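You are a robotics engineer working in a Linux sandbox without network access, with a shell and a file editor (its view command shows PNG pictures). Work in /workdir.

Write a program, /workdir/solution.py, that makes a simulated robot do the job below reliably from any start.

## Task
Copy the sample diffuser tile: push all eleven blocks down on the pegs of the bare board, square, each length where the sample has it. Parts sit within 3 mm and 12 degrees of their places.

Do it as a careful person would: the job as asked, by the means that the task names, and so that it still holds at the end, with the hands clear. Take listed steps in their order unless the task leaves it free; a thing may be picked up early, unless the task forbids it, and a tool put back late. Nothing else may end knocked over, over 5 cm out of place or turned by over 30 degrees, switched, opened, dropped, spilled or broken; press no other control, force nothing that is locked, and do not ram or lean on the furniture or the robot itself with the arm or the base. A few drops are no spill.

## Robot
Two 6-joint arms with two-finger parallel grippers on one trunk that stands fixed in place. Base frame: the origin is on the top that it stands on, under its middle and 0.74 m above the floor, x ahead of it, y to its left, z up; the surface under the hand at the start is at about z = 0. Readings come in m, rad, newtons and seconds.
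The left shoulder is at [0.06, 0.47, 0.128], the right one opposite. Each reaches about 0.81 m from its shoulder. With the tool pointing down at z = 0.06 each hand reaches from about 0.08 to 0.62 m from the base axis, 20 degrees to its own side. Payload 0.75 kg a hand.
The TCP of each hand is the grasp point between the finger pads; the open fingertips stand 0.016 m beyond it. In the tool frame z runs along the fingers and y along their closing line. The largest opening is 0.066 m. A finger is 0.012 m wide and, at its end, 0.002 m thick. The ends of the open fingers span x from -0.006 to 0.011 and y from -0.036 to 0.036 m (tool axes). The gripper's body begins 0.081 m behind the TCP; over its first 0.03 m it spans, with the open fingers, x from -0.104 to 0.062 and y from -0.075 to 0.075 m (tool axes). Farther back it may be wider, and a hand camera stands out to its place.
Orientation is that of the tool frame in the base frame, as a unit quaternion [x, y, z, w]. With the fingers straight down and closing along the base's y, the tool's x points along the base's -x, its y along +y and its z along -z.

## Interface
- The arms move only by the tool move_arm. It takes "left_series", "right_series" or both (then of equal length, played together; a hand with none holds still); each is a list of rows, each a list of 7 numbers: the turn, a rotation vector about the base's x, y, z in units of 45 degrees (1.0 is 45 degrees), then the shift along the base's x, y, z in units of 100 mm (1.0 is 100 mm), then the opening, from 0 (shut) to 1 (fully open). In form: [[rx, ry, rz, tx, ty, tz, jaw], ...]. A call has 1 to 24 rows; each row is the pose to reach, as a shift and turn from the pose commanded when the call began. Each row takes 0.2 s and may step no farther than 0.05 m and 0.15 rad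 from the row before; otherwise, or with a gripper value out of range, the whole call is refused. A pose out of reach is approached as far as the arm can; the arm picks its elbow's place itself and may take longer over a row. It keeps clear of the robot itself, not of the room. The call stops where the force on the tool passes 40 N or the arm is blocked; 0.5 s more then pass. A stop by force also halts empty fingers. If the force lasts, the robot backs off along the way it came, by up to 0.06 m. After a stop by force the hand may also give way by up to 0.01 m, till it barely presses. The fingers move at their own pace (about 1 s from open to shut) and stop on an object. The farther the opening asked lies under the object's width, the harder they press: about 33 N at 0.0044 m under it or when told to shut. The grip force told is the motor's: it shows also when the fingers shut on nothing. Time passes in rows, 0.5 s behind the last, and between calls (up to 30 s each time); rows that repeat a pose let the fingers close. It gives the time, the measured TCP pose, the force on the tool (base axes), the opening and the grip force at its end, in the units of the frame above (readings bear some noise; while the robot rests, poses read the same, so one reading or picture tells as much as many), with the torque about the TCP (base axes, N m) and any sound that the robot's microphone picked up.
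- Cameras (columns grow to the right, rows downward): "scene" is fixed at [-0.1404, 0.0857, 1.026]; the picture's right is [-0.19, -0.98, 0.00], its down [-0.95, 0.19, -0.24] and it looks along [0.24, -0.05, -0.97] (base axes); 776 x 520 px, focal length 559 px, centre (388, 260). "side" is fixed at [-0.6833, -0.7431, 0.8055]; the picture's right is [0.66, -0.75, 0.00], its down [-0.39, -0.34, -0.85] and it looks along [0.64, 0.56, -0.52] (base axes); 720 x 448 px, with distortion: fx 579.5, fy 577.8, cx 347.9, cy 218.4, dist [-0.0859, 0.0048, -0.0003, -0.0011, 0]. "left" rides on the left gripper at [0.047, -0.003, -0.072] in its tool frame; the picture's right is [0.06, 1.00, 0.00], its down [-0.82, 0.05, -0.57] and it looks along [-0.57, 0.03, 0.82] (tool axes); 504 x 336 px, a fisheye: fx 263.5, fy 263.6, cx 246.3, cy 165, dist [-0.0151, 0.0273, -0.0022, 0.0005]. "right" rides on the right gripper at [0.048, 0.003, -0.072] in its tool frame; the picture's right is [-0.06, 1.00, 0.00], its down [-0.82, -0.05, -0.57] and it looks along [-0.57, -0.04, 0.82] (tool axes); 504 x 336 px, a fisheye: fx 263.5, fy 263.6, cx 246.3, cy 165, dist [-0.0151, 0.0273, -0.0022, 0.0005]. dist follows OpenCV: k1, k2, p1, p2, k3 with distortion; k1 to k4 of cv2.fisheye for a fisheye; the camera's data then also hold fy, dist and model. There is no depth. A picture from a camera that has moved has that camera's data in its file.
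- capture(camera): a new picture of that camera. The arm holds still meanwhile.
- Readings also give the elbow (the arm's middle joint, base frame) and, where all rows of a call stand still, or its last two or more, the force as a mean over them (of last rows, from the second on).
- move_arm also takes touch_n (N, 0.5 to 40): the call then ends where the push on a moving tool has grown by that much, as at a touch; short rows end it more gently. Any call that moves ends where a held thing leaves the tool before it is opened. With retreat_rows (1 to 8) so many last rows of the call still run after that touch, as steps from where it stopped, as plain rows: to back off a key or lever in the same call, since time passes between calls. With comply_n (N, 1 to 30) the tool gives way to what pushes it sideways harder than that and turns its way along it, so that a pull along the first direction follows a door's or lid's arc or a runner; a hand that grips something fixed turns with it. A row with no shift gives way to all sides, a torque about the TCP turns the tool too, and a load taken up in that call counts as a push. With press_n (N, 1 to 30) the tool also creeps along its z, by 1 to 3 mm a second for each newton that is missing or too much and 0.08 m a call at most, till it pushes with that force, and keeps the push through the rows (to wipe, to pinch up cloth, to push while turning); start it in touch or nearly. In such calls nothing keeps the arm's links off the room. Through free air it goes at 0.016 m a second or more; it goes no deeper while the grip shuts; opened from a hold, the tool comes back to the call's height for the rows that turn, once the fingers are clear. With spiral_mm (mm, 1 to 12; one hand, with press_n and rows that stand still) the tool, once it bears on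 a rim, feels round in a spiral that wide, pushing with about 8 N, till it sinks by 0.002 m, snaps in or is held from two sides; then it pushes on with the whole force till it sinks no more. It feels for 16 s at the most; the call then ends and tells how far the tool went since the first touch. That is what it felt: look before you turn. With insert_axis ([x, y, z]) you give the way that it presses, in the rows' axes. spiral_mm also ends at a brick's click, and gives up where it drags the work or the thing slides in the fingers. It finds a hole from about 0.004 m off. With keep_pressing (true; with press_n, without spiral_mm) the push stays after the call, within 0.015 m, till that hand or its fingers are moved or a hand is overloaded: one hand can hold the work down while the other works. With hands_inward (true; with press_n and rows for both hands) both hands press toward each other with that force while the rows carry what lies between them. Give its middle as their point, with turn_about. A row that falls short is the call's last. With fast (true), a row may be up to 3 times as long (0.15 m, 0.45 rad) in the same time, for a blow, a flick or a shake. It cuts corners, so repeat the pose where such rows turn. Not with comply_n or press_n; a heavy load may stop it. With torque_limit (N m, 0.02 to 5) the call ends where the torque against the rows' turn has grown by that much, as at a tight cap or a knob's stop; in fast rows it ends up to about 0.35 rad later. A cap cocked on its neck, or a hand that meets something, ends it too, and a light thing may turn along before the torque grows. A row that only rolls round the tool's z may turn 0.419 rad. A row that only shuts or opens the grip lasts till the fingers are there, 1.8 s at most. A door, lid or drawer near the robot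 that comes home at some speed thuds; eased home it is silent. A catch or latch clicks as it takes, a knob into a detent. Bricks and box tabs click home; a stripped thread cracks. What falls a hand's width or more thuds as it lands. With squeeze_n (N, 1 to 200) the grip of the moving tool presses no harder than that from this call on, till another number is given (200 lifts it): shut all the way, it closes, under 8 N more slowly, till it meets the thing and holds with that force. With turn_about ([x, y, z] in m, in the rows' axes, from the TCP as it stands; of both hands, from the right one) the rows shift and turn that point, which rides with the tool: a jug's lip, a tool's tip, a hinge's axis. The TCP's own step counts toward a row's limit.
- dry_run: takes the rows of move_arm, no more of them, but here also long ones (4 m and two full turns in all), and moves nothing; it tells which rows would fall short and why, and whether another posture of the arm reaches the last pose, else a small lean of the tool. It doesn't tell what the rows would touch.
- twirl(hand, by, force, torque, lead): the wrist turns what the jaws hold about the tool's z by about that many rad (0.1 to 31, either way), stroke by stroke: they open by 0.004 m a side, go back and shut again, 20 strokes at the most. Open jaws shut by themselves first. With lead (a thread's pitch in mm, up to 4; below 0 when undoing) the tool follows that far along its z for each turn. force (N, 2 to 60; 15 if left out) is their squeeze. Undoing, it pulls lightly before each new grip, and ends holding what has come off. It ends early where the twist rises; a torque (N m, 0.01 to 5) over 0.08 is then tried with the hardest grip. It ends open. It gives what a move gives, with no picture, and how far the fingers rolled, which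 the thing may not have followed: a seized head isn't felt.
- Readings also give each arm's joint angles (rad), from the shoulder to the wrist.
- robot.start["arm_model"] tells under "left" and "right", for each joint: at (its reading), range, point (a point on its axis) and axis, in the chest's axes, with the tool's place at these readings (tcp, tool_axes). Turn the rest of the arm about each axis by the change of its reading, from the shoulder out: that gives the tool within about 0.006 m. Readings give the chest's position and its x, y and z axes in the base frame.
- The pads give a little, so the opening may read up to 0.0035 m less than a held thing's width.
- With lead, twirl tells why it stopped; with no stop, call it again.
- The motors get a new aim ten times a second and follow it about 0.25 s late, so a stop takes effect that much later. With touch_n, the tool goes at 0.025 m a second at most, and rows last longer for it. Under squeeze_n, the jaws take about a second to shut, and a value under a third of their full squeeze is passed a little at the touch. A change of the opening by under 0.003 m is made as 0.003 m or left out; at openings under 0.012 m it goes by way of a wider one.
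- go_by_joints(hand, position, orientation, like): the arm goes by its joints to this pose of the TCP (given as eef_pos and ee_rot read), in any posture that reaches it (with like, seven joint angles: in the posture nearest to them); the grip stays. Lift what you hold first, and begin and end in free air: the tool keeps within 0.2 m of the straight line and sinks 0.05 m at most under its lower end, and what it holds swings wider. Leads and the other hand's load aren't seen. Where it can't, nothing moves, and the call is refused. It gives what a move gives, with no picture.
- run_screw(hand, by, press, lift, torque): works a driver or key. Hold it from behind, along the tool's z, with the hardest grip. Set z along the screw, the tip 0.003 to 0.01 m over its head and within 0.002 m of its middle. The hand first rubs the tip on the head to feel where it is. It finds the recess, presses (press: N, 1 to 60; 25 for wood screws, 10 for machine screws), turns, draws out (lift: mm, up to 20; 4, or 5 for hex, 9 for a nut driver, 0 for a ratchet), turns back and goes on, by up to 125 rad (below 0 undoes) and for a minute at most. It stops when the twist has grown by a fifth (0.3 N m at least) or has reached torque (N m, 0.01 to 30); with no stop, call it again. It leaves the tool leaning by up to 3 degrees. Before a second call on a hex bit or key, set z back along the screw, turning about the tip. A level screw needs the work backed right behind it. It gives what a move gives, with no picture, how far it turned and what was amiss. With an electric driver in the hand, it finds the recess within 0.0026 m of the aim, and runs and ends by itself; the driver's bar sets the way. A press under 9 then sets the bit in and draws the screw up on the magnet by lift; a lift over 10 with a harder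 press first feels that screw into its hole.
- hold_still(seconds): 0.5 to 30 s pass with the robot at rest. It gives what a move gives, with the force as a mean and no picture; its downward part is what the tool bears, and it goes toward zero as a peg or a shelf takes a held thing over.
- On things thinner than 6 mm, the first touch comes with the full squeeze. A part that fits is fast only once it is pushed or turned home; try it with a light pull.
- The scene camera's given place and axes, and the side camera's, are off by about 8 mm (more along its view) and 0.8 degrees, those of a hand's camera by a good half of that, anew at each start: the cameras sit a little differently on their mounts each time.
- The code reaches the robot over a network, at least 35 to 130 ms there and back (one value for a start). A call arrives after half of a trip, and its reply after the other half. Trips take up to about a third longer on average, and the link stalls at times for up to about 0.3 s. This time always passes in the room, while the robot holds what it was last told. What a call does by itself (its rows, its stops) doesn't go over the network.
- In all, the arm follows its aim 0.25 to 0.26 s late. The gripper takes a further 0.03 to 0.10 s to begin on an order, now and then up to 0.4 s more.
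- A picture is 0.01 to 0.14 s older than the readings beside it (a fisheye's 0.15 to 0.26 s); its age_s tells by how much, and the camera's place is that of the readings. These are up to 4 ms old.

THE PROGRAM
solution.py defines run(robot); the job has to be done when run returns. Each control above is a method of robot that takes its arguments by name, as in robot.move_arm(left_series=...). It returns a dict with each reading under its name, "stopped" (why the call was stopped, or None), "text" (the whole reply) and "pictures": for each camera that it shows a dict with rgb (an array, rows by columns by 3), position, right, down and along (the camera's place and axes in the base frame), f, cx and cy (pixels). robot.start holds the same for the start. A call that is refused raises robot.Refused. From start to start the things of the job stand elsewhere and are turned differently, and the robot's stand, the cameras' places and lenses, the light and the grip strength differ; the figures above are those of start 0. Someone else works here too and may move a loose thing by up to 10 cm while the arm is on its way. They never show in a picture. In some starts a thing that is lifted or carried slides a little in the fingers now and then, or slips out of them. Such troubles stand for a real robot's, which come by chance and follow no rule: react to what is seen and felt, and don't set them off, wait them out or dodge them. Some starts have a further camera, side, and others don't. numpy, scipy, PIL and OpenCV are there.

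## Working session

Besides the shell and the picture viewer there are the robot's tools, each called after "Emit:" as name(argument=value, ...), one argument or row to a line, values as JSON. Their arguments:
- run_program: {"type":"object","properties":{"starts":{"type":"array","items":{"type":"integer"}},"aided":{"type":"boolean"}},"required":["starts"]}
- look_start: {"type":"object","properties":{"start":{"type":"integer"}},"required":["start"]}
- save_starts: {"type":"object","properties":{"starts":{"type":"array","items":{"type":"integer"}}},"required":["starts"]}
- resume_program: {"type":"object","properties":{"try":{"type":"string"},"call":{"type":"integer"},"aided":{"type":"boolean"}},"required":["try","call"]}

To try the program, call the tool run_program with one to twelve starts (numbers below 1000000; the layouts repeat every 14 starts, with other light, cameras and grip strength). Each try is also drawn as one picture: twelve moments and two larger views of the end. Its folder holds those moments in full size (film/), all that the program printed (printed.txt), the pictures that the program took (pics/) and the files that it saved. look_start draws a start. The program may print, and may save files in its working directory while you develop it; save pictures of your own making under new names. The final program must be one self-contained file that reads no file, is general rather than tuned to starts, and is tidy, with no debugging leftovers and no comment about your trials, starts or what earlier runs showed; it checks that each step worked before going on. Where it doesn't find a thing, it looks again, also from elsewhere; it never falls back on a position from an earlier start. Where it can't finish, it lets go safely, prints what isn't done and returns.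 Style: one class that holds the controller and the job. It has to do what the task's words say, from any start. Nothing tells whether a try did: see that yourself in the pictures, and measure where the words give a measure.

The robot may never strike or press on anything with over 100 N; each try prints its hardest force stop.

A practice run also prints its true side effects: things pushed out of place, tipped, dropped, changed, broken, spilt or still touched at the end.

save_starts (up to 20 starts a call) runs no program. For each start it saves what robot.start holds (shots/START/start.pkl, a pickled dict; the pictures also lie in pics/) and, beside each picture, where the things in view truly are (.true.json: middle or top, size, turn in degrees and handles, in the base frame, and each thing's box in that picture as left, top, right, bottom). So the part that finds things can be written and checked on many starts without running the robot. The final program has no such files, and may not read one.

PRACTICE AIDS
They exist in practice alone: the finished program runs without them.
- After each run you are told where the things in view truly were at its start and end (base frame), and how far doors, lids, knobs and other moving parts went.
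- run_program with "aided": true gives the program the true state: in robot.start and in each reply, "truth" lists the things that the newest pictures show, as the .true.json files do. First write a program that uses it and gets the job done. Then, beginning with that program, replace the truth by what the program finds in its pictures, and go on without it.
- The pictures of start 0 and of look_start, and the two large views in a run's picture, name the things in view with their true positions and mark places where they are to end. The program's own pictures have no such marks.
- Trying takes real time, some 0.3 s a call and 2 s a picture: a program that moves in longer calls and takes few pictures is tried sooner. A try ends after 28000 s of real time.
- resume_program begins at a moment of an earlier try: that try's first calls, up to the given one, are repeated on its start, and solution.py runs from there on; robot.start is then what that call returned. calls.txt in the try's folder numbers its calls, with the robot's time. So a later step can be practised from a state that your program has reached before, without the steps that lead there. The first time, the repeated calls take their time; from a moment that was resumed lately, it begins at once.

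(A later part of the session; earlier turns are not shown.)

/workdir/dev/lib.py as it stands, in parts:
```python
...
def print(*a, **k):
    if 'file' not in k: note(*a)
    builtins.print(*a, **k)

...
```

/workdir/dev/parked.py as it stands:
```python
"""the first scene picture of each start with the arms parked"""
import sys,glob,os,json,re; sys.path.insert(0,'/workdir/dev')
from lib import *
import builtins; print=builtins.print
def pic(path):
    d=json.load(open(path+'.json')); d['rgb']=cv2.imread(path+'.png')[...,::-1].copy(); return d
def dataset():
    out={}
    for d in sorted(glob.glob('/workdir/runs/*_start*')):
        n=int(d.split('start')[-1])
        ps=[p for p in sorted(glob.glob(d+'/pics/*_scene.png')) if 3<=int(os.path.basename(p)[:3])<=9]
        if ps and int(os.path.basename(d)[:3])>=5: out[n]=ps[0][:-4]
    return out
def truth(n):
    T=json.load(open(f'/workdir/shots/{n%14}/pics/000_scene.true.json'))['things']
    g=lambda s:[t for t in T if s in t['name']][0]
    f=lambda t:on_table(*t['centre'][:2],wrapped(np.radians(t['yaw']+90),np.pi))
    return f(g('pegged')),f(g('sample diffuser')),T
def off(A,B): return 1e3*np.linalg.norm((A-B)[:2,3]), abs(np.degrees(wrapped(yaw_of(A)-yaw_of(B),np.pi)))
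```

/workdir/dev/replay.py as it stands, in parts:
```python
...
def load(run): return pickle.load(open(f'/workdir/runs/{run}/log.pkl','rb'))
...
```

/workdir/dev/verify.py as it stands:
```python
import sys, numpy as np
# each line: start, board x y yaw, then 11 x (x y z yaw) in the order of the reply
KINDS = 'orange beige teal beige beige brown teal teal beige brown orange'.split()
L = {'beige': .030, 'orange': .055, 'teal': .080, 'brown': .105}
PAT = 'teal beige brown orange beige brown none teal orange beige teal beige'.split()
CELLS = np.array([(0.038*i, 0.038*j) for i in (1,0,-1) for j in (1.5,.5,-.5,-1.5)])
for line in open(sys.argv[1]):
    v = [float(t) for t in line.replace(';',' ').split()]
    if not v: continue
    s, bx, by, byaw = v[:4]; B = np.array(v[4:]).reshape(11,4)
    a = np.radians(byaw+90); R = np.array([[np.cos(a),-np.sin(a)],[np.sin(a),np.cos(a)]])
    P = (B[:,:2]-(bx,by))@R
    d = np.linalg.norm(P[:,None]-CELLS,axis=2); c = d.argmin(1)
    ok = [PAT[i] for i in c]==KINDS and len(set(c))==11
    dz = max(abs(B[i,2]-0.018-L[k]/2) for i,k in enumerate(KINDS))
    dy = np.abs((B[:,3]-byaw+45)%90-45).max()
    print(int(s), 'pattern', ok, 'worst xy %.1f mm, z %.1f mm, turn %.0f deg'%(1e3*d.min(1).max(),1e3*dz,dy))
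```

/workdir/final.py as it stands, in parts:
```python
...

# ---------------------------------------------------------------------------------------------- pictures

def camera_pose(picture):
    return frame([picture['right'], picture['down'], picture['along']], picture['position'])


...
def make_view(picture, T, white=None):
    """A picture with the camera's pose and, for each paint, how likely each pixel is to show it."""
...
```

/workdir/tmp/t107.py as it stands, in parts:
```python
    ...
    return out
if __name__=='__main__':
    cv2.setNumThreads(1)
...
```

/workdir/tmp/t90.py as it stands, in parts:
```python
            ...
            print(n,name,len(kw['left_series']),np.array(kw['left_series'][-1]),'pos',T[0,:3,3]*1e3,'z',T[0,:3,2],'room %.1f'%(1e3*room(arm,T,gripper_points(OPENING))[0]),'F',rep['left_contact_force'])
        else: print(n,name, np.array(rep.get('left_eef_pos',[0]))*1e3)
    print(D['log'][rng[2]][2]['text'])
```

Emit:
run_program(
  starts=[400,401,402,403,404,405,406,407,408,409,410,411],
)

```text
start 400: the program ran to its end; ended at 428 s after 387 calls; force stops 0; side effects: none; picture: runs/059_start400/film.png
truly, at the start (base frame, m): pegged diffuser board middle [0.151, -0.057, 0.015], turned -81.0 degrees; medium diffuser block middle [0.014, 0.109, 0.028], turned -65.0 degrees; short diffuser block middle [0.007, -0.322, 0.015], turned -73.0 degrees; long diffuser block middle [0.029, -0.127, 0.04], turned -66.0 degrees; short diffuser block middle [0.134, 0.224, 0.015], turned -93.0 degrees; short diffuser block middle [0.185, -0.329, 0.015], turned -90.0 degrees; extra long diffuser block middle [0.117, 0.091, 0.053], turned -121.0 degrees; long diffuser block middle [0.272, 0.059, 0.04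], turned -79.0 degrees; long diffuser block middle [0.095, -0.232, 0.04], turned -57.0 degrees; short diffuser block middle [0.197, 0.258, 0.015], turned -86.0 degrees; extra long diffuser block middle [0.189, -0.262, 0.053], turned -116.0 degrees; medium diffuser block middle [0.192, -0.197, 0.028], turned -83.0 degrees; sample diffuser tile middle [0.425, 0.0, 0.062], turned -68.0 degrees; offcuts carton middle [0.5, 0.408, 0.06], turned -86.0 degrees; sample sign middle [0.346, -0.262, 0.107], turned -92.0 degrees
truly, at the end (base frame, m): pegged diffuser board middle [0.152, -0.061, 0.015], turned -81.0 degrees; medium diffuser block middle [0.105, -0.011, 0.046], turned -170.0 degrees; short diffuser block middle [0.111, -0.049, 0.033], turned 100.0 degrees; long diffuser block middle [0.117, -0.086, 0.058], turned 10.0 degrees; short diffuser block middle [0.142, -0.005, 0.033], turned -81.0 degrees; short diffuser block middle [0.124, -0.123, 0.033], turned -171.0 degrees; extra long diffuser block middle [0.149, -0.043, 0.071], turned -81.0 degrees; long diffuser block middle [0.18, 0.001, 0.058], turned -81.0 degrees; long diffuser block middle [0.161, -0.117, 0.058], turned -171.0 degrees; short diffuser block middle [0.186, -0.036, 0.033], turned -171.0 degrees; extra long diffuser block middle [0.192, -0.074, 0.071], turned -81.0 degrees; medium diffuser block middle [0.198, -0.112, 0.046], turned -80.0 degrees; sample sign middle [0.346, -0.262, 0.107], turned -92.0 degrees; offcuts carton middle [0.5, 0.408, 0.06], turned -86.0 degrees
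Trouble: the block slipped out of the hand
Trouble: the block slipped out of the hand

start 401: the program ran to its end; ended at 385 s after 352 calls; force stops 0; side effects: none; picture: runs/059_start401/film.png
truly, at the start (base frame, m): pegged diffuser board middle [0.174, -0.034, 0.015], turned -77.0 degrees; medium diffuser block middle [0.139, 0.161, 0.028], turned -95.0 degrees; short diffuser block middle [-0.012, -0.27, 0.015], turned -130.0 degrees; long diffuser block middle [0.186, -0.203, 0.04], turned -106.0 degrees; short diffuser block middle [0.093, 0.225, 0.015], turned -119.0 degrees; short diffuser block middle [0.204, -0.266, 0.015], turned -105.0 degrees; extra long diffuser block middle [0.007, 0.092, 0.053], turned -127.0 degrees; long diffuser block middle [0.251, 0.159, 0.04], turned -72.0 degrees; long diffuser block middle [-0.012, -0.16, 0.04], turned -46.0 degrees; short diffuser block middle [0.314, 0.247, 0.015], turned -96.0 degrees; extra long diffuser block middle [0.242, -0.2, 0.053], turned -90.0 degrees; medium diffuser block middle [0.103, -0.275, 0.028], turned -86.0 degrees; sample diffuser tile middle [0.386, 0.011, 0.062], turned -65.0 degrees; sample sign middle [0.484, -0.237, 0.107], turned -90.0 degrees; offcuts carton middle [0.5, 0.408, 0.06], turned -86.0 degrees
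truly, at the end (base frame, m): pegged diffuser board middle [0.173, -0.036, 0.015], turned -77.0 degrees; medium diffuser block middle [0.123, 0.012, 0.046], turned -167.0 degrees; short diffuser block middle [0.148, -0.1, 0.033], turned 102.0 degrees; long diffuser block middle [0.14, -0.063, 0.058], turned -77.0 degrees; short diffuser block middle [0.16, 0.02, 0.033], turned -168.0 degrees; short diffuser block middle [0.131, -0.026, 0.033], turned 13.0 degrees; extra long diffuser block middle [0.169, -0.017, 0.071], turned -77.0 degrees; long diffuser block middle [0.197, 0.029, 0.058], turned -77.0 degrees; long diffuser block middle [0.185, -0.091, 0.058], turned -77.0 degrees; short diffuser block middle [0.206, -0.009, 0.033], turned 13.0 degrees; extra long diffuser block middle [0.214, -0.046, 0.071], turned -77.0 degrees; medium diffuser block middle [0.222, -0.083, 0.046], turned 103.0 degrees; offcuts carton middle [0.5, 0.408, 0.06], turned -86.0 degrees; sample sign middle [0.484, -0.237, 0.107], turned -90.0 degrees
Trouble: the beige block is not as it was

start 402: the program ran to its end; ended at 418 s after 346 calls; force stops 0; side effects: none; picture: runs/059_start402/film.png
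truly, at the start (base frame, m): pegged diffuser board middle [0.167, -0.049, 0.015], turned -93.0 degrees; medium diffuser block middle [0.013, 0.132, 0.028], turned -123.0 degrees; short diffuser block middle [0.067, -0.303, 0.015], turned -124.0 degrees; long diffuser block middle [0.159, -0.243, 0.04], turned -60.0 degrees; short diffuser block middle [0.035, 0.235, 0.015], turned -135.0 degrees; short diffuser block middle [0.253, -0.322, 0.015], turned -97.0 degrees; extra long diffuser block middle [0.198, 0.098, 0.053], turned -117.0 degrees; long diffuser block middle [0.14, 0.16, 0.04], turned -108.0 degrees; long diffuser block middle [0.02, -0.232, 0.04], turned -45.0 degrees; short diffuser block middle [0.179, 0.227, 0.015], turned -104.0 degrees; extra long diffuser block middle [0.258, -0.21, 0.053], turned -129.0 degrees; medium diffuser block middle [0.133, -0.307, 0.028], turned -103.0 degrees; sample diffuser tile middle [0.342, -0.032, 0.062], turned -88.0 degrees; sample sign middle [0.4, -0.275, 0.107], turned -103.0 degrees; offcuts carton middle [0.5, 0.408, 0.06], turned -86.0 degrees
truly, at the end (base frame, m): pegged diffuser board middle [0.166, -0.047, 0.015], turned -93.0 degrees; medium diffuser block middle [0.131, 0.012, 0.046], turned 178.0 degrees; short diffuser block middle [0.126, -0.102, 0.033], turned 87.0 degrees; long diffuser block middle [0.127, -0.065, 0.058], turned -93.0 degrees; short diffuser block middle [0.205, -0.03, 0.033], turned -93.0 degrees; short diffuser block middle [0.129, -0.027, 0.033], turned 87.0 degrees; extra long diffuser block middle [0.167, -0.028, 0.071], turned 178.0 degrees; long diffuser block middle [0.206, 0.008, 0.058], turned 177.0 degrees; long diffuser block middle [0.163, -0.104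, 0.058], turned 177.0 degrees; short diffuser block middle [0.169, 0.01, 0.033], turned 87.0 degrees; extra long diffuser block middle [0.203, -0.068, 0.071], turned -93.0 degrees; medium diffuser block middle [0.201, -0.106, 0.046], turned -93.0 degrees; sample sign middle [0.4, -0.275, 0.107], turned -103.0 degrees; offcuts carton middle [0.5, 0.408, 0.06], turned -86.0 degrees

start 403: the program ran to its end; ended at 385 s after 349 calls; force stops 0; side effects: none; picture: runs/059_start403/film.png
truly, at the start (base frame, m): pegged diffuser board middle [0.178, -0.035, 0.015], turned -63.0 degrees; medium diffuser block middle [0.124, 0.212, 0.028], turned -89.0 degrees; short diffuser block middle [0.116, -0.296, 0.015], turned -65.0 degrees; long diffuser block middle [0.026, -0.096, 0.04], turned -73.0 degrees; short diffuser block middle [0.067, 0.245, 0.015], turned -117.0 degrees; short diffuser block middle [0.196, -0.317, 0.015], turned -74.0 degrees; extra long diffuser block middle [0.101, 0.156, 0.053], turned -76.0 degrees; long diffuser block middle [0.272, 0.144, 0.04], turned -76.0 degrees; long diffuser block middle [0.013, -0.24, 0.04], turned -109.0 degrees; short diffuser block middle [0.286, 0.223, 0.015], turned -98.0 degrees; extra long diffuser block middle [0.186, -0.188, 0.053], turned -105.0 degrees; medium diffuser block middle [0.112, -0.23, 0.028], turned -70.0 degrees; sample diffuser tile middle [0.422, 0.076, 0.062], turned -69.0 degrees; offcuts carton middle [0.5, 0.408, 0.06], turned -86.0 degrees; sample sign middle [0.393, -0.313, 0.107], turned -128.0 degrees
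truly, at the end (base frame, m): pegged diffuser board middle [0.177, -0.032, 0.015], turned -63.0 degrees; medium diffuser block middle [0.118, 0.001, 0.046], turned -152.0 degrees; short diffuser block middle [0.135, -0.033, 0.033], turned 118.0 degrees; long diffuser block middle [0.152, -0.067, 0.058], turned 118.0 degrees; short diffuser block middle [0.202, 0.002, 0.033], turned -153.0 degrees; short diffuser block middle [0.17, -0.1, 0.033], turned 117.0 degrees; extra long diffuser block middle [0.169, -0.015, 0.071], turned -62.0 degrees; long diffuser block middle [0.185, 0.036, 0.058], turned -62.0 degrees; long diffuser block middle [0.203, -0.083, 0.058], turned -153.0 degrees; short diffuser block middle [0.151, 0.018, 0.033], turned 27.0 degrees; extra long diffuser block middle [0.219, -0.031, 0.071], turned -153.0 degrees; medium diffuser block middle [0.237, -0.065, 0.046], turned -62.0 degrees; sample sign middle [0.393, -0.313, 0.107], turned -128.0 degrees; offcuts carton middle [0.5, 0.408, 0.06], turned -86.0 degrees

start 404: the program ran to its end; ended at 392 s after 357 calls; force stops 0; side effects: none; picture: runs/059_start404/film.png
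truly, at the start (base frame, m): pegged diffuser board middle [0.149, -0.01, 0.015], turned -103.0 degrees; medium diffuser block middle [0.049, 0.17, 0.028], turned -104.0 degrees; short diffuser block middle [-0.01, -0.325, 0.015], turned -109.0 degrees; long diffuser block middle [0.021, -0.123, 0.04], turned -86.0 degrees; short diffuser block middle [0.123, 0.308, 0.015], turned -69.0 degrees; short diffuser block middle [0.202, -0.301, 0.015], turned -139.0 degrees; extra long diffuser block middle [0.113, 0.162, 0.053], turned -90.0 degrees; long diffuser block middle [0.149, 0.232, 0.04], turned -93.0 degrees; long diffuser block middle [0.126, -0.246, 0.04], turned -103.0 degrees; short diffuser block middle [0.173, 0.166, 0.015], turned -48.0 degrees; extra long diffuser block middle [0.29, -0.247, 0.053], turned -99.0 degrees; medium diffuser block middle [0.059, -0.235, 0.028], turned -114.0 degrees; offcuts carton middle [0.5, 0.408, 0.06], turned -86.0 degrees; sample diffuser tile middle [0.446, 0.011, 0.062], turned -60.0 degrees; sample sign middle [0.41, -0.275, 0.107], turned -92.0 degrees
truly, at the end (base frame, m): pegged diffuser board middle [0.15, -0.008, 0.015], turned -104.0 degrees; medium diffuser block middle [0.126, 0.057, 0.046], turned -103.0 degrees; short diffuser block middle [0.099, -0.054, 0.033], turned 76.0 degrees; long diffuser block middle [0.108, -0.017, 0.058], turned 76.0 degrees; short diffuser block middle [0.163, 0.048, 0.033], turned -104.0 degrees; short diffuser block middle [0.191, 0.002, 0.033], turned -104.0 degrees; extra long diffuser block middle [0.154, 0.011, 0.071], turned -104.0 degrees; long diffuser block middle [0.2, 0.039, 0.058], turned -104.0 degrees; long diffuser block middle [0.136, -0.064,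 0.058], turned -14.0 degrees; short diffuser block middle [0.118, 0.02, 0.033], turned -104.0 degrees; extra long diffuser block middle [0.182, -0.035, 0.071], turned -14.0 degrees; medium diffuser block middle [0.173, -0.073, 0.046], turned 166.0 degrees; sample sign middle [0.41, -0.275, 0.107], turned -92.0 degrees; offcuts carton middle [0.5, 0.408, 0.06], turned -86.0 degrees

start 405: the program ran to its end; ended at 419 s after 354 calls; force stops 0; side effects: none; picture: runs/059_start405/film.png
truly, at the start (base frame, m): pegged diffuser board middle [0.169, 0.008, 0.015], turned -107.0 degrees; medium diffuser block middle [0.132, 0.199, 0.028], turned -84.0 degrees; short diffuser block middle [-0.011, -0.265, 0.015], turned -134.0 degrees; long diffuser block middle [0.129, -0.161, 0.04], turned -68.0 degrees; short diffuser block middle [0.067, 0.291, 0.015], turned -97.0 degrees; short diffuser block middle [0.253, -0.279, 0.015], turned -64.0 degrees; extra long diffuser block middle [0.007, 0.082, 0.053], turned -67.0 degrees; long diffuser block middle [0.28, 0.24, 0.04], turned -115.0 degrees; long diffuser block middle [0.047, -0.179, 0.04], turned -67.0 degrees; short diffuser block middle [0.355, 0.274, 0.015], turned -55.0 degrees; extra long diffuser block middle [0.224, -0.148, 0.053], turned -86.0 degrees; medium diffuser block middle [0.122, -0.27, 0.028], turned -78.0 degrees; sample diffuser tile middle [0.368, 0.039, 0.062], turned -107.0 degrees; sample sign middle [0.411, -0.281, 0.107], turned -65.0 degrees; offcuts carton middle [0.5, 0.458, 0.06], turned -86.0 degrees
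truly, at the end (base frame, m): pegged diffuser board middle [0.172, 0.014, 0.015], turned -106.0 degrees; medium diffuser block middle [0.152, 0.079, 0.046], turned -107.0 degrees; short diffuser block middle [0.213, 0.021, 0.033], turned 163.0 degrees; long diffuser block middle [0.155, -0.041, 0.058], turned -16.0 degrees; short diffuser block middle [0.141, 0.042, 0.033], turned -16.0 degrees; short diffuser block middle [0.188, 0.069, 0.033], turned 163.0 degrees; extra long diffuser block middle [0.177, 0.032, 0.071], turned -106.0 degrees; long diffuser block middle [0.224, 0.057, 0.058], turned 164.0 degrees; long diffuser block middle [0.13, 0.006, 0.058], turned 163.0 degrees; short diffuser block middle [0.12, -0.031, 0.033], turned 74.0 degrees; extra long diffuser block middle [0.202, -0.016, 0.071], turned -107.0 degrees; medium diffuser block middle [0.192, -0.052, 0.046], turned 74.0 degrees; sample sign middle [0.411, -0.281, 0.107], turned -65.0 degrees; offcuts carton middle [0.5, 0.458, 0.06], turned -86.0 degrees

start 406: the program ran to its end; ended at 388 s after 339 calls; force stops 0; side effects: none; picture: runs/059_start406/film.png
truly, at the start (base frame, m): pegged diffuser board middle [0.162, -0.006, 0.015], turned -65.0 degrees; medium diffuser block middle [0.02, 0.186, 0.028], turned -102.0 degrees; short diffuser block middle [0.089, -0.236, 0.015], turned -75.0 degrees; long diffuser block middle [0.25, -0.155, 0.04], turned -76.0 degrees; short diffuser block middle [0.128, 0.216, 0.015], turned -99.0 degrees; short diffuser block middle [0.175, -0.326, 0.015], turned -75.0 degrees; extra long diffuser block middle [0.026, 0.094, 0.053], turned -103.0 degrees; long diffuser block middle [0.211, 0.199, 0.04],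 turned -89.0 degrees; long diffuser block middle [0.003, -0.237, 0.04], turned -72.0 degrees; short diffuser block middle [0.238, 0.269, 0.015], turned -118.0 degrees; extra long diffuser block middle [0.111, -0.159, 0.053], turned -73.0 degrees; medium diffuser block middle [0.206, -0.226, 0.028], turned -109.0 degrees; sample diffuser tile middle [0.391, -0.04, 0.062], turned -83.0 degrees; sample sign middle [0.441, -0.312, 0.107], turned -100.0 degrees; offcuts carton middle [0.5, 0.408, 0.06], turned -86.0 degrees
truly, at the end (base frame, m): pegged diffuser board middle [0.161, -0.003, 0.015], turned -65.0 degrees; medium diffuser block middle [0.22, -0.04, 0.046], turned -155.0 degrees; short diffuser block middle [0.137, 0.048, 0.033], turned -155.0 degrees; long diffuser block middle [0.135, -0.036, 0.058], turned -156.0 degrees; short diffuser block middle [0.15, -0.071, 0.033], turned -65.0 degrees; short diffuser block middle [0.118, -0.002, 0.033], turned -65.0 degrees; extra long diffuser block middle [0.153, 0.014, 0.071], turned -66.0 degrees; long diffuser block middle [0.171, 0.064, 0.058], turned -65.0 degrees; long diffuser block middle [0.185, -0.056, 0.058], turned -155.0 degrees; short diffuser block middle [0.188, 0.029, 0.033], turned -65.0 degrees; extra long diffuser block middle [0.204, -0.004, 0.071], turned -66.0 degrees; medium diffuser block middle [0.103, 0.032, 0.046], turned -156.0 degrees; sample sign middle [0.441, -0.312, 0.107], turned -100.0 degrees; offcuts carton middle [0.5, 0.408, 0.06], turned -86.0 degrees

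start 407: the program ran to its end; ended at 430 s after 387 calls; force stops 0; side effects: none; picture: runs/059_start407/film.png
truly, at the start (base frame, m): pegged diffuser board middle [0.159, -0.03, 0.015], turned -79.0 degrees; medium diffuser block middle [-0.033, 0.087, 0.028], turned -63.0 degrees; short diffuser block middle [0.164, -0.324, 0.015], turned -87.0 degrees; long diffuser block middle [0.177, -0.219, 0.04], turned -110.0 degrees; short diffuser block middle [0.044, 0.186, 0.015], turned -78.0 degrees; short diffuser block middle [0.235, -0.308, 0.015], turned -94.0 degrees; extra long diffuser block middle [0.143, 0.123, 0.053], turned -77.0 degrees; long diffuser block middle [0.163, 0.215, 0.04], turned -113.0 degrees; long diffuser block middle [0.025, -0.155, 0.04], turned -63.0 degrees; short diffuser block middle [0.295, 0.224, 0.015], turned -78.0 degrees; extra long diffuser block middle [0.337, -0.122, 0.053], turned -61.0 degrees; medium diffuser block middle [0.085, -0.231, 0.028], turned -122.0 degrees; sample diffuser tile middle [0.402, 0.076, 0.062], turned -82.0 degrees; sample sign middle [0.395, -0.314, 0.107], turned -57.0 degrees; offcuts carton middle [0.5, 0.408, 0.06], turned -86.0 degrees
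truly, at the end (base frame, m): pegged diffuser board middle [0.161, -0.034, 0.015], turned -80.0 degrees; medium diffuser block middle [0.114, 0.015, 0.046], turned -170.0 degrees; short diffuser block middle [0.121, -0.021, 0.033], turned -169.0 degrees; long diffuser block middle [0.127, -0.06, 0.058], turned -170.0 degrees; short diffuser block middle [0.195, -0.009, 0.033], turned 11.0 degrees; short diffuser block middle [0.134, -0.097, 0.033], turned 100.0 degrees; extra long diffuser block middle [0.158, -0.016, 0.071], turned -80.0 degrees; long diffuser block middle [0.188, 0.028, 0.058], turned -79.0 degrees; long diffuser block middle [0.171, -0.09, 0.058], turned 10.0 degrees; short diffuser block middle [0.151, 0.022, 0.033], turned 11.0 degrees; extra long diffuser block middle [0.202, -0.046, 0.071], turned -170.0 degrees; medium diffuser block middle [0.208, -0.083, 0.046], turned -80.0 degrees; sample sign middle [0.395, -0.314, 0.107], turned -57.0 degrees; offcuts carton middle [0.5, 0.408, 0.06], turned -86.0 degrees
Trouble: the left arm was stopped on its way

start 408: the program ran to its end; ended at 499 s after 418 calls; force stops 0; side effects: none; picture: runs/059_start408/film.png
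truly, at the start (base frame, m): pegged diffuser board middle [0.158, 0.051, 0.015], turned -74.0 degrees; medium diffuser block middle [0.027, 0.12, 0.028], turned -117.0 degrees; short diffuser block middle [0.078, -0.257, 0.015], turned -95.0 degrees; long diffuser block middle [0.123, -0.137, 0.04], turned -109.0 degrees; short diffuser block middle [0.113, 0.313, 0.015], turned -129.0 degrees; short diffuser block middle [0.145, -0.23, 0.015], turned -96.0 degrees; extra long diffuser block middle [0.127, 0.243, 0.053], turned -65.0 degrees; long diffuser block middle [0.239, 0.234, 0.04], turned -72.0 degrees; long diffuser block middle [-0.021, -0.17, 0.04], turned -73.0 degrees; short diffuser block middle [0.313, 0.28, 0.015], turned -72.0 degrees; extra long diffuser block middle [0.191, -0.133, 0.053], turned -81.0 degrees; medium diffuser block middle [0.163, -0.301, 0.028], turned -83.0 degrees; offcuts carton middle [0.5, 0.458, 0.06], turned -86.0 degrees; sample diffuser tile middle [0.377, 0.121, 0.062], turned -101.0 degrees; sample sign middle [0.49, -0.141, 0.107], turned -103.0 degrees
truly, at the end (base frame, m): pegged diffuser board middle [0.159, 0.05, 0.015], turned -74.0 degrees; medium diffuser block middle [0.107, 0.094, 0.046], turned -164.0 degrees; short diffuser block middle [0.117, 0.058, 0.033], turned -74.0 degrees; long diffuser block middle [0.128, 0.021, 0.058], turned 16.0 degrees; short diffuser block middle [0.19, 0.079, 0.033], turned -164.0 degrees; short diffuser block middle [0.138, -0.015, 0.033], turned 16.0 degrees; extra long diffuser block middle [0.154, 0.069, 0.071], turned -74.0 degrees; long diffuser block middle [0.18, 0.115, 0.058], turned -74.0 degrees; long diffuser block middle [0.174, -0.005, 0.058],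 turned -164.0 degrees; short diffuser block middle [0.143, 0.104, 0.033], turned 16.0 degrees; extra long diffuser block middle [0.201, 0.042, 0.071], turned -74.0 degrees; medium diffuser block middle [0.211, 0.005, 0.046], turned -164.0 degrees; offcuts carton middle [0.5, 0.458, 0.06], turned -86.0 degrees; sample diffuser tile middle [0.377, 0.121, 0.062], turned -101.0 degrees
Trouble: the block slipped out of the hand
Trouble: the left arm was stopped on its way
Trouble: the block slipped out of the hand

start 409: the program ran to its end; ended at 383 s after 351 calls; force stops 0; side effects: none; picture: runs/059_start409/film.png
truly, at the start (base frame, m): pegged diffuser board middle [0.159, -0.049, 0.015], turned -114.0 degrees; medium diffuser block middle [0.002, 0.092, 0.028], turned -124.0 degrees; short diffuser block middle [0.136, -0.329, 0.015], turned -110.0 degrees; long diffuser block middle [0.002, -0.117, 0.04], turned -64.0 degrees; short diffuser block middle [0.098, 0.246, 0.015], turned -97.0 degrees; short diffuser block middle [0.204, -0.375, 0.015], turned -86.0 degrees; extra long diffuser block middle [0.095, 0.153, 0.053], turned -97.0 degrees; long diffuser block middle [0.174, 0.111, 0.04], turned -97.0 degrees; long diffuser block middle [0.03, -0.213, 0.04], turned -83.0 degrees; short diffuser block middle [0.219, 0.215, 0.015], turned -96.0 degrees; extra long diffuser block middle [0.233, -0.266, 0.053], turned -91.0 degrees; medium diffuser block middle [0.2, -0.209, 0.028], turned -76.0 degrees; sample diffuser tile middle [0.4, 0.008, 0.062], turned -126.0 degrees; sample sign middle [0.393, -0.321, 0.107], turned -109.0 degrees; offcuts carton middle [0.5, 0.408, 0.06], turned -86.0 degrees
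truly, at the end (base frame, m): pegged diffuser board middle [0.161, -0.048, 0.015], turned -114.0 degrees; medium diffuser block middle [0.15, 0.02, 0.046], turned 156.0 degrees; short diffuser block middle [0.103, -0.084, 0.033], turned 156.0 degrees; long diffuser block middle [0.119, -0.05, 0.058], turned -24.0 degrees; short diffuser block middle [0.135, -0.015, 0.033], turned 156.0 degrees; short diffuser block middle [0.204, -0.046, 0.033], turned 156.0 degrees; extra long diffuser block middle [0.169, -0.03, 0.071], turned -114.0 degrees; long diffuser block middle [0.219, -0.011, 0.058], turned -114.0 degrees; long diffuser block middle [0.138, -0.099, 0.058], turned -24.0 degrees; short diffuser block middle [0.185, 0.004, 0.033], turned -114.0 degrees; extra long diffuser block middle [0.188, -0.081, 0.071], turned -114.0 degrees; medium diffuser block middle [0.173, -0.115, 0.046], turned -115.0 degrees; sample sign middle [0.393, -0.321, 0.107], turned -109.0 degrees; offcuts carton middle [0.5, 0.408, 0.06], turned -86.0 degrees

start 410: the program ran to its end; ended at 411 s after 355 calls; force stops 0; side effects: none; picture: runs/059_start410/film.png
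truly, at the start (base frame, m): pegged diffuser board middle [0.165, -0.069, 0.015], turned -96.0 degrees; medium diffuser block middle [0.099, 0.099, 0.028], turned -103.0 degrees; short diffuser block middle [-0.003, -0.314, 0.015], turned -80.0 degrees; long diffuser block middle [0.188, -0.25, 0.04], turned -100.0 degrees; short diffuser block middle [0.0, 0.172, 0.015], turned -124.0 degrees; short diffuser block middle [0.24, -0.316, 0.015], turned -65.0 degrees; extra long diffuser block middle [0.106, 0.202, 0.053], turned -62.0 degrees; long diffuser block middle [0.228, 0.131, 0.04], turned -77.0 degrees; long diffuser block middle [0.017, -0.223, 0.04], turned -70.0 degrees; short diffuser block middle [0.202, 0.214, 0.015], turned -102.0 degrees; extra long diffuser block middle [0.291, -0.199, 0.053], turned -109.0 degrees; medium diffuser block middle [0.121, -0.292, 0.028], turned -58.0 degrees; sample diffuser tile middle [0.362, 0.056, 0.062], turned -81.0 degrees; sample sign middle [0.49, -0.238, 0.107], turned -61.0 degrees; offcuts carton middle [0.5, 0.408, 0.06], turned -86.0 degrees
truly, at the end (base frame, m): pegged diffuser board middle [0.166, -0.068, 0.015], turned -95.0 degrees; medium diffuser block middle [0.134, -0.007, 0.046], turned -96.0 degrees; short diffuser block middle [0.13, -0.045, 0.033], turned 174.0 degrees; long diffuser block middle [0.126, -0.084, 0.058], turned -96.0 degrees; short diffuser block middle [0.172, -0.011, 0.033], turned 174.0 degrees; short diffuser block middle [0.123, -0.121, 0.033], turned -96.0 degrees; extra long diffuser block middle [0.168, -0.049, 0.071], turned -95.0 degrees; long diffuser block middle [0.209, -0.014, 0.058], turned -96.0 degrees; long diffuser block middle [0.16, -0.125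, 0.058], turned 174.0 degrees; short diffuser block middle [0.206, -0.053, 0.033], turned 174.0 degrees; extra long diffuser block middle [0.202, -0.091, 0.071], turned -95.0 degrees; medium diffuser block middle [0.198, -0.128, 0.046], turned -6.0 degrees; offcuts carton middle [0.5, 0.408, 0.06], turned -86.0 degrees; sample sign middle [0.49, -0.238, 0.107], turned -61.0 degrees
Trouble: the block slipped out of the hand

start 411: the program ran to its end; ended at 428 s after 359 calls; force stops 0; side effects: none; picture: runs/059_start411/film.png
truly, at the start (base frame, m): pegged diffuser board middle [0.153, -0.06, 0.015], turned -97.0 degrees; medium diffuser block middle [-0.034, 0.119, 0.028], turned -67.0 degrees; short diffuser block middle [0.127, -0.304, 0.015], turned -67.0 degrees; long diffuser block middle [0.117, -0.229, 0.04], turned -103.0 degrees; short diffuser block middle [0.162, 0.234, 0.015], turned -83.0 degrees; short diffuser block middle [0.227, -0.275, 0.015], turned -109.0 degrees; extra long diffuser block middle [0.141, 0.131, 0.053], turned -100.0 degrees; long diffuser block middle [0.252, 0.178, 0.04], turned -43.0 degrees; long diffuser block middle [0.0, -0.146, 0.04], turned -118.0 degrees; short diffuser block middle [0.114, 0.317, 0.015], turned -120.0 degrees; extra long diffuser block middle [0.273, -0.193, 0.053], turned -127.0 degrees; medium diffuser block middle [0.187, -0.214, 0.028], turned -100.0 degrees; sample diffuser tile middle [0.428, 0.094, 0.062], turned -56.0 degrees; sample sign middle [0.456, -0.253, 0.107], turned -79.0 degrees; offcuts carton middle [0.5, 0.408, 0.06], turned -86.0 degrees
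truly, at the end (base frame, m): pegged diffuser board middle [0.153, -0.064, 0.015], turned -96.0 degrees; medium diffuser block middle [0.121, -0.004, 0.046], turned 174.0 degrees; short diffuser block middle [0.192, -0.049, 0.033], turned -96.0 degrees; long diffuser block middle [0.147, -0.121, 0.058], turned 175.0 degrees; short diffuser block middle [0.158, -0.007, 0.033], turned 174.0 degrees; short diffuser block middle [0.109, -0.117, 0.033], turned -95.0 degrees; extra long diffuser block middle [0.154, -0.045, 0.071], turned -96.0 degrees; long diffuser block middle [0.196, -0.011, 0.058], turned -96.0 degrees; long diffuser block middle [0.113, -0.08, 0.058], turned 84.0 degrees; short diffuser block middle [0.117, -0.042, 0.033], turned -98.0 degrees; extra long diffuser block middle [0.188, -0.087, 0.071], turned -96.0 degrees; medium diffuser block middle [0.185, -0.125, 0.046], turned -6.0 degrees; offcuts carton middle [0.5, 0.408, 0.06], turned -86.0 degrees; sample sign middle [0.456, -0.253, 0.107], turned -79.0 degrees
Trouble: the beige block is not as it was
```

```bash
cd /workdir; cat > tmp/end059.txt <<'E'
400 .152 -.061 -81; .105 -.011 .046 -170 .111 -.049 .033 100 .117 -.086 .058 10 .142 -.005 .033 -81 .124 -.123 .033 -171 .149 -.043 .071 -81 .18 .001 .058 -81 .161 -.117 .058 -171 .186 -.036 .033 -171 .192 -.074 .071 -81 .198 -.112 .046 -80
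401 .173 -.036 -77; .123 .012 .046 -167 .148 -.1 .033 102 .14 -.063 .058 -77 .16 .02 .033 -168 .131 -.026 .033 13 .169 -.017 .071 -77 .197 .029 .058 -77 .185 -.091 .058 -77 .206 -.009 .033 13 .214 -.046 .071 -77 .222 -.083 .046 103
402 .166 -.047 -93; .131 .012 .046 178 .126 -.102 .033 87 .127 -.065 .058 -93 .205 -.03 .033 -93 .129 -.027 .033 87 .167 -.028 .071 178 .206 .008 .058 177 .163 -.104 .058 177 .169 .01 .033 87 .203 -.068 .071 -93 .201 -.106 .046 -93
403 .177 -.032 -63; .118 .001 .046 -152 .135 -.033 .033 118 .152 -.067 .058 118 .202 .002 .033 -153 .17 -.1 .033 117 .169 -.015 .071 -62 .185 .036 .058 -62 .203 -.083 .058 -153 .151 .018 .033 27 .219 -.031 .071 -153 .237 -.065 .046 -62
404 .15 -.008 -104; .126 .057 .046 -103 .099 -.054 .033 76 .108 -.017 .058 76 .163 .048 .033 -104 .191 .002 .033 -104 .154 .011 .071 -104 .2 .039 .058 -104 .136 -.064 .058 -14 .118 .02 .033 -104 .182 -.035 .071 -14 .173 -.073 .046 166
405 .172 .014 -106; .152 .079 .046 -107 .213 .021 .033 163 .155 -.041 .058 -16 .141 .042 .033 -16 .188 .069 .033 163 .177 .032 .071 -106 .224 .057 .058 164 .13 .006 .058 163 .12 -.031 .033 74 .202 -.016 .071 -107 .192 -.052 .046 74
406 .161 -.003 -65; .22 -.04 .046 -155 .137 .048 .033 -155 .135 -.036 .058 -156 .15 -.071 .033 -65 .118 -.002 .033 -65 .153 .014 .071 -66 .171 .064 .058 -65 .185 -.056 .058 -155 .188 .029 .033 -65 .204 -.004 .071 -66 .103 .032 .046 -156
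407 .161 -.034 -80; .114 .015 .046 -170 .121 -.021 .033 -169 .127 -.06 .058 -170 .195 -.009 .033 11 .134 -.097 .033 100 .158 -.016 .071 -80 .188 .028 .058 -79 .171 -.09 .058 10 .151 .022 .033 11 .202 -.046 .071 -170 .208 -.083 .046 -80
408 .159 .05 -74; .107 .094 .046 -164 .117 .058 .033 -74 .128 .021 .058 16 .19 .079 .033 -164 .138 -.015 .033 16 .154 .069 .071 -74 .18 .115 .058 -74 .174 -.005 .058 -164 .143 .104 .033 16 .201 .042 .071 -74 .211 .005 .046 -164
409 .161 -.048 -114; .15 .02 .046 156 .103 -.084 .033 156 .119 -.05 .058 -24 .135 -.015 .033 156 .204 -.046 .033 156 .169 -.03 .071 -114 .219 -.011 .058 -114 .138 -.099 .058 -24 .185 .004 .033 -114 .188 -.081 .071 -114 .173 -.115 .046 -115
410 .166 -.068 -95; .134 -.007 .046 -96 .13 -.045 .033 174 .126 -.084 .058 -96 .172 -.011 .033 174 .123 -.121 .033 -96 .168 -.049 .071 -95 .209 -.014 .058 -96 .16 -.125 .058 174 .206 -.053 .033 174 .202 -.091 .071 -95 .198 -.128 .046 -6
411 .153 -.064 -96; .121 -.004 .046 174 .192 -.049 .033 -96 .147 -.121 .058 175 .158 -.007 .033 174 .109 -.117 .033 -95 .154 -.045 .071 -96 .196 -.011 .058 -96 .113 -.08 .058 84 .117 -.042 .033 -98 .188 -.087 .071 -96 .185 -.125 .046 -6
E
python3 dev/verify.py tmp/end059.txt; cmp solution.py final_059.py && echo same; for s in 407 408; do grep -n "Trouble" runs/059_start$s/printed.txt; done; ls runs/059_start408
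```

```text
400 pattern True worst xy 1.1 mm, z 0.5 mm, turn 1 deg
401 pattern True worst xy 1.0 mm, z 0.5 mm, turn 1 deg
402 pattern True worst xy 1.0 mm, z 0.5 mm, turn 1 deg
403 pattern True worst xy 1.0 mm, z 0.5 mm, turn 1 deg
404 pattern True worst xy 1.1 mm, z 0.5 mm, turn 1 deg
405 pattern True worst xy 1.8 mm, z 0.5 mm, turn 1 deg
406 pattern True worst xy 1.5 mm, z 0.5 mm, turn 1 deg
407 pattern True worst xy 1.1 mm, z 0.5 mm, turn 1 deg
408 pattern True worst xy 0.8 mm, z 0.5 mm, turn 0 deg
409 pattern True worst xy 1.1 mm, z 0.5 mm, turn 1 deg
410 pattern True worst xy 1.3 mm, z 0.5 mm, turn 1 deg
411 pattern True worst xy 1.1 mm, z 0.5 mm, turn 2 deg
same
1:Trouble: the left arm was stopped on its way
1:Trouble: the block slipped out of the hand
2:Trouble: the left arm was stopped on its way
3:Trouble: the block slipped out of the hand
calls.txt
film
film.png
pics
printed.txt
solution.py
```

View /workdir/runs/059_start408/film.png

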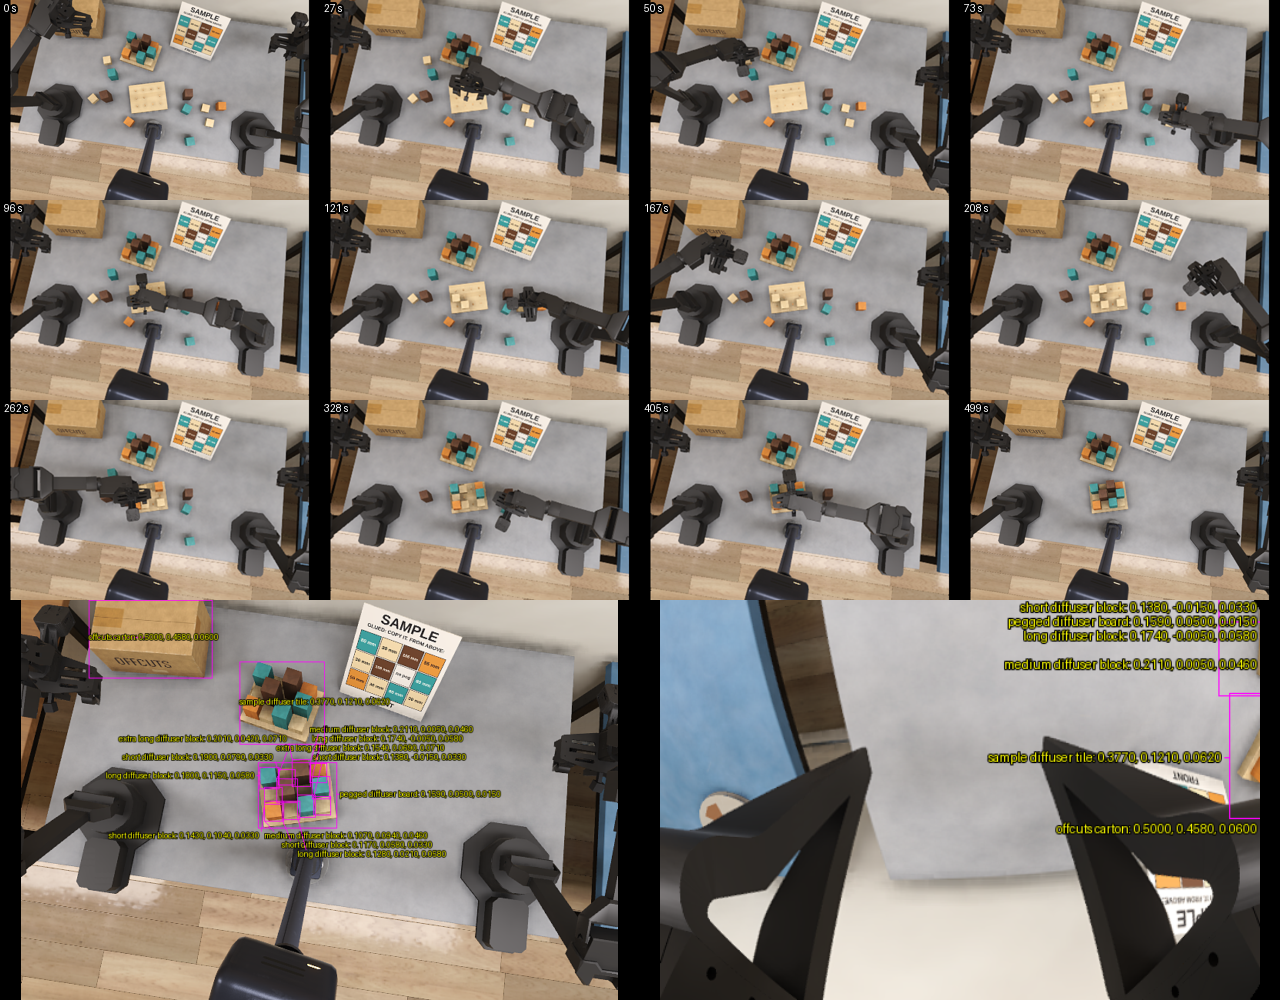

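```bash
cd /workdir; cat > tmp/t108.py <<'E'
import sys; sys.path.insert(0,'/workdir/dev')
from parked import *
from multiprocessing import Pool
def one(n):
    s=pickle.load(open(f'/workdir/shots/{n}/start.pkl','rb')); o={}
    for c in ('scene','left','right'):
        P=s['pictures'][c]; v=make_view(P,camera_pose(P)); g=P['rgb'].astype(np.float32).mean(2)
        o[c+' r'],o[c+' y'],o[c+' light']=v.white
        o[c+' noise']=np.median(np.abs(g-cv2.GaussianBlur(g,(0,0),1)))
        o[c+' sharp']=np.percentile(np.abs(cv2.Laplacian(cv2.GaussianBlur(g,(0,0),.7),-1)),99.5)/np.percentile(np.abs(cv2.Laplacian(cv2.GaussianBlur(g,(0,0),2.5),-1)),99.5)
    P=s['pictures']['scene']; o['res']=P['f']/np.linalg.norm(np.subtract(P['position'],(0.2,0,0)))
    o['camx'],o['camy']=P['position'][:2]
    for a in ('left','right'):
        for k,x in zip('xyz',s[a+'_eef_pos']): o[a+' '+k]=x
    return n,o
if __name__=='__main__':
    cv2.setNumThreads(1)
    N=sorted(int(os.path.basename(p)) for p in glob.glob('/workdir/shots/*'))
    with Pool(2) as p: R=dict(p.map(one,N))
    pickle.dump(R,open('/workdir/tmp/stats.pkl','wb'))
    ran={n for n in N if n<40 or n in(42,107,205,300,301,302,306,309,310,311,313,331)}
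    for k in R[0]:
        a=np.array([R[n][k] for n in ran]); o=sorted((R[n][k],n) for n in N if n not in ran)
        print('%-12s ran %.2f..%.2f |'%(k,a.min(),a.max()),' '.join('%d:%.2f'%(n,x) for x,n in o[:2] if x<a.min()),'|',' '.join('%d:%.2f'%(n,x) for x,n in o[-2:] if x>a.max()))
E
time python3 tmp/t108.py; grep -v "capture\|move_arm$\|dry_run" runs/059_start407/calls.txt | head -8
```

```text
scene r      ran -0.14..0.08 |  | 372:0.09 398:0.11
scene y      ran -0.05..0.14 |  | 351:0.14
scene light  ran 4.67..5.24 |  | 305:5.26 304:5.28
scene noise  ran 0.65..1.58 | 319:0.55 329:0.56 | 392:1.62 369:1.63
scene sharp  ran 6.68..14.81 |  | 388:15.16 332:15.48
left r       ran -0.04..0.08 | 352:-0.06 347:-0.05 | 337:0.10 386:0.10
left y       ran 0.10..0.44 | 48:0.08 | 44:0.49 324:0.49
left light   ran 4.83..5.42 | 391:4.83 | 
left noise   ran 0.42..1.28 | 365:0.39 357:0.39 | 349:1.32 352:1.34
left sharp   ran 3.79..8.62 |  | 375:8.84
right r      ran -0.08..0.11 |  | 337:0.12
right y      ran -0.47..0.00 |  | 338:0.01 380:0.01
right light  ran 4.82..5.35 |  | 
right noise  ran 0.39..1.40 |  | 52:1.43 354:1.44
right sharp  ran 4.02..12.46 | 375:3.92 395:3.99 | 
res          ran 415.90..650.00 | 322:373.20 317:389.62 | 365:691.27 360:701.56
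camx         ran -0.37..0.32 |  | 
camy         ran -0.31..0.28 |  | 41:0.32 378:0.38
left x       ran 0.28..0.41 | 364:0.27 389:0.28 | 376:0.42 392:0.45
left z       ran 0.21..0.34 | 318:0.21 | 324:0.34
right x      ran 0.27..0.39 | 304:0.26 315:0.26 | 324:0.40 366:0.40
right z      ran 0.20..0.27 | 380:0.20 | 
1 0.8 s go_by_joints
3 5.3 s go_by_joints
41 68.2 s go_by_joints
75 99.9 s go_by_joints
106 137.9 s go_by_joints
127 162.0 s go_by_joints
153 184.2 s go_by_joints
165 202.0 s go_by_joints
real	0m10.944s
user	0m18.127s
sys	0m2.103s
```

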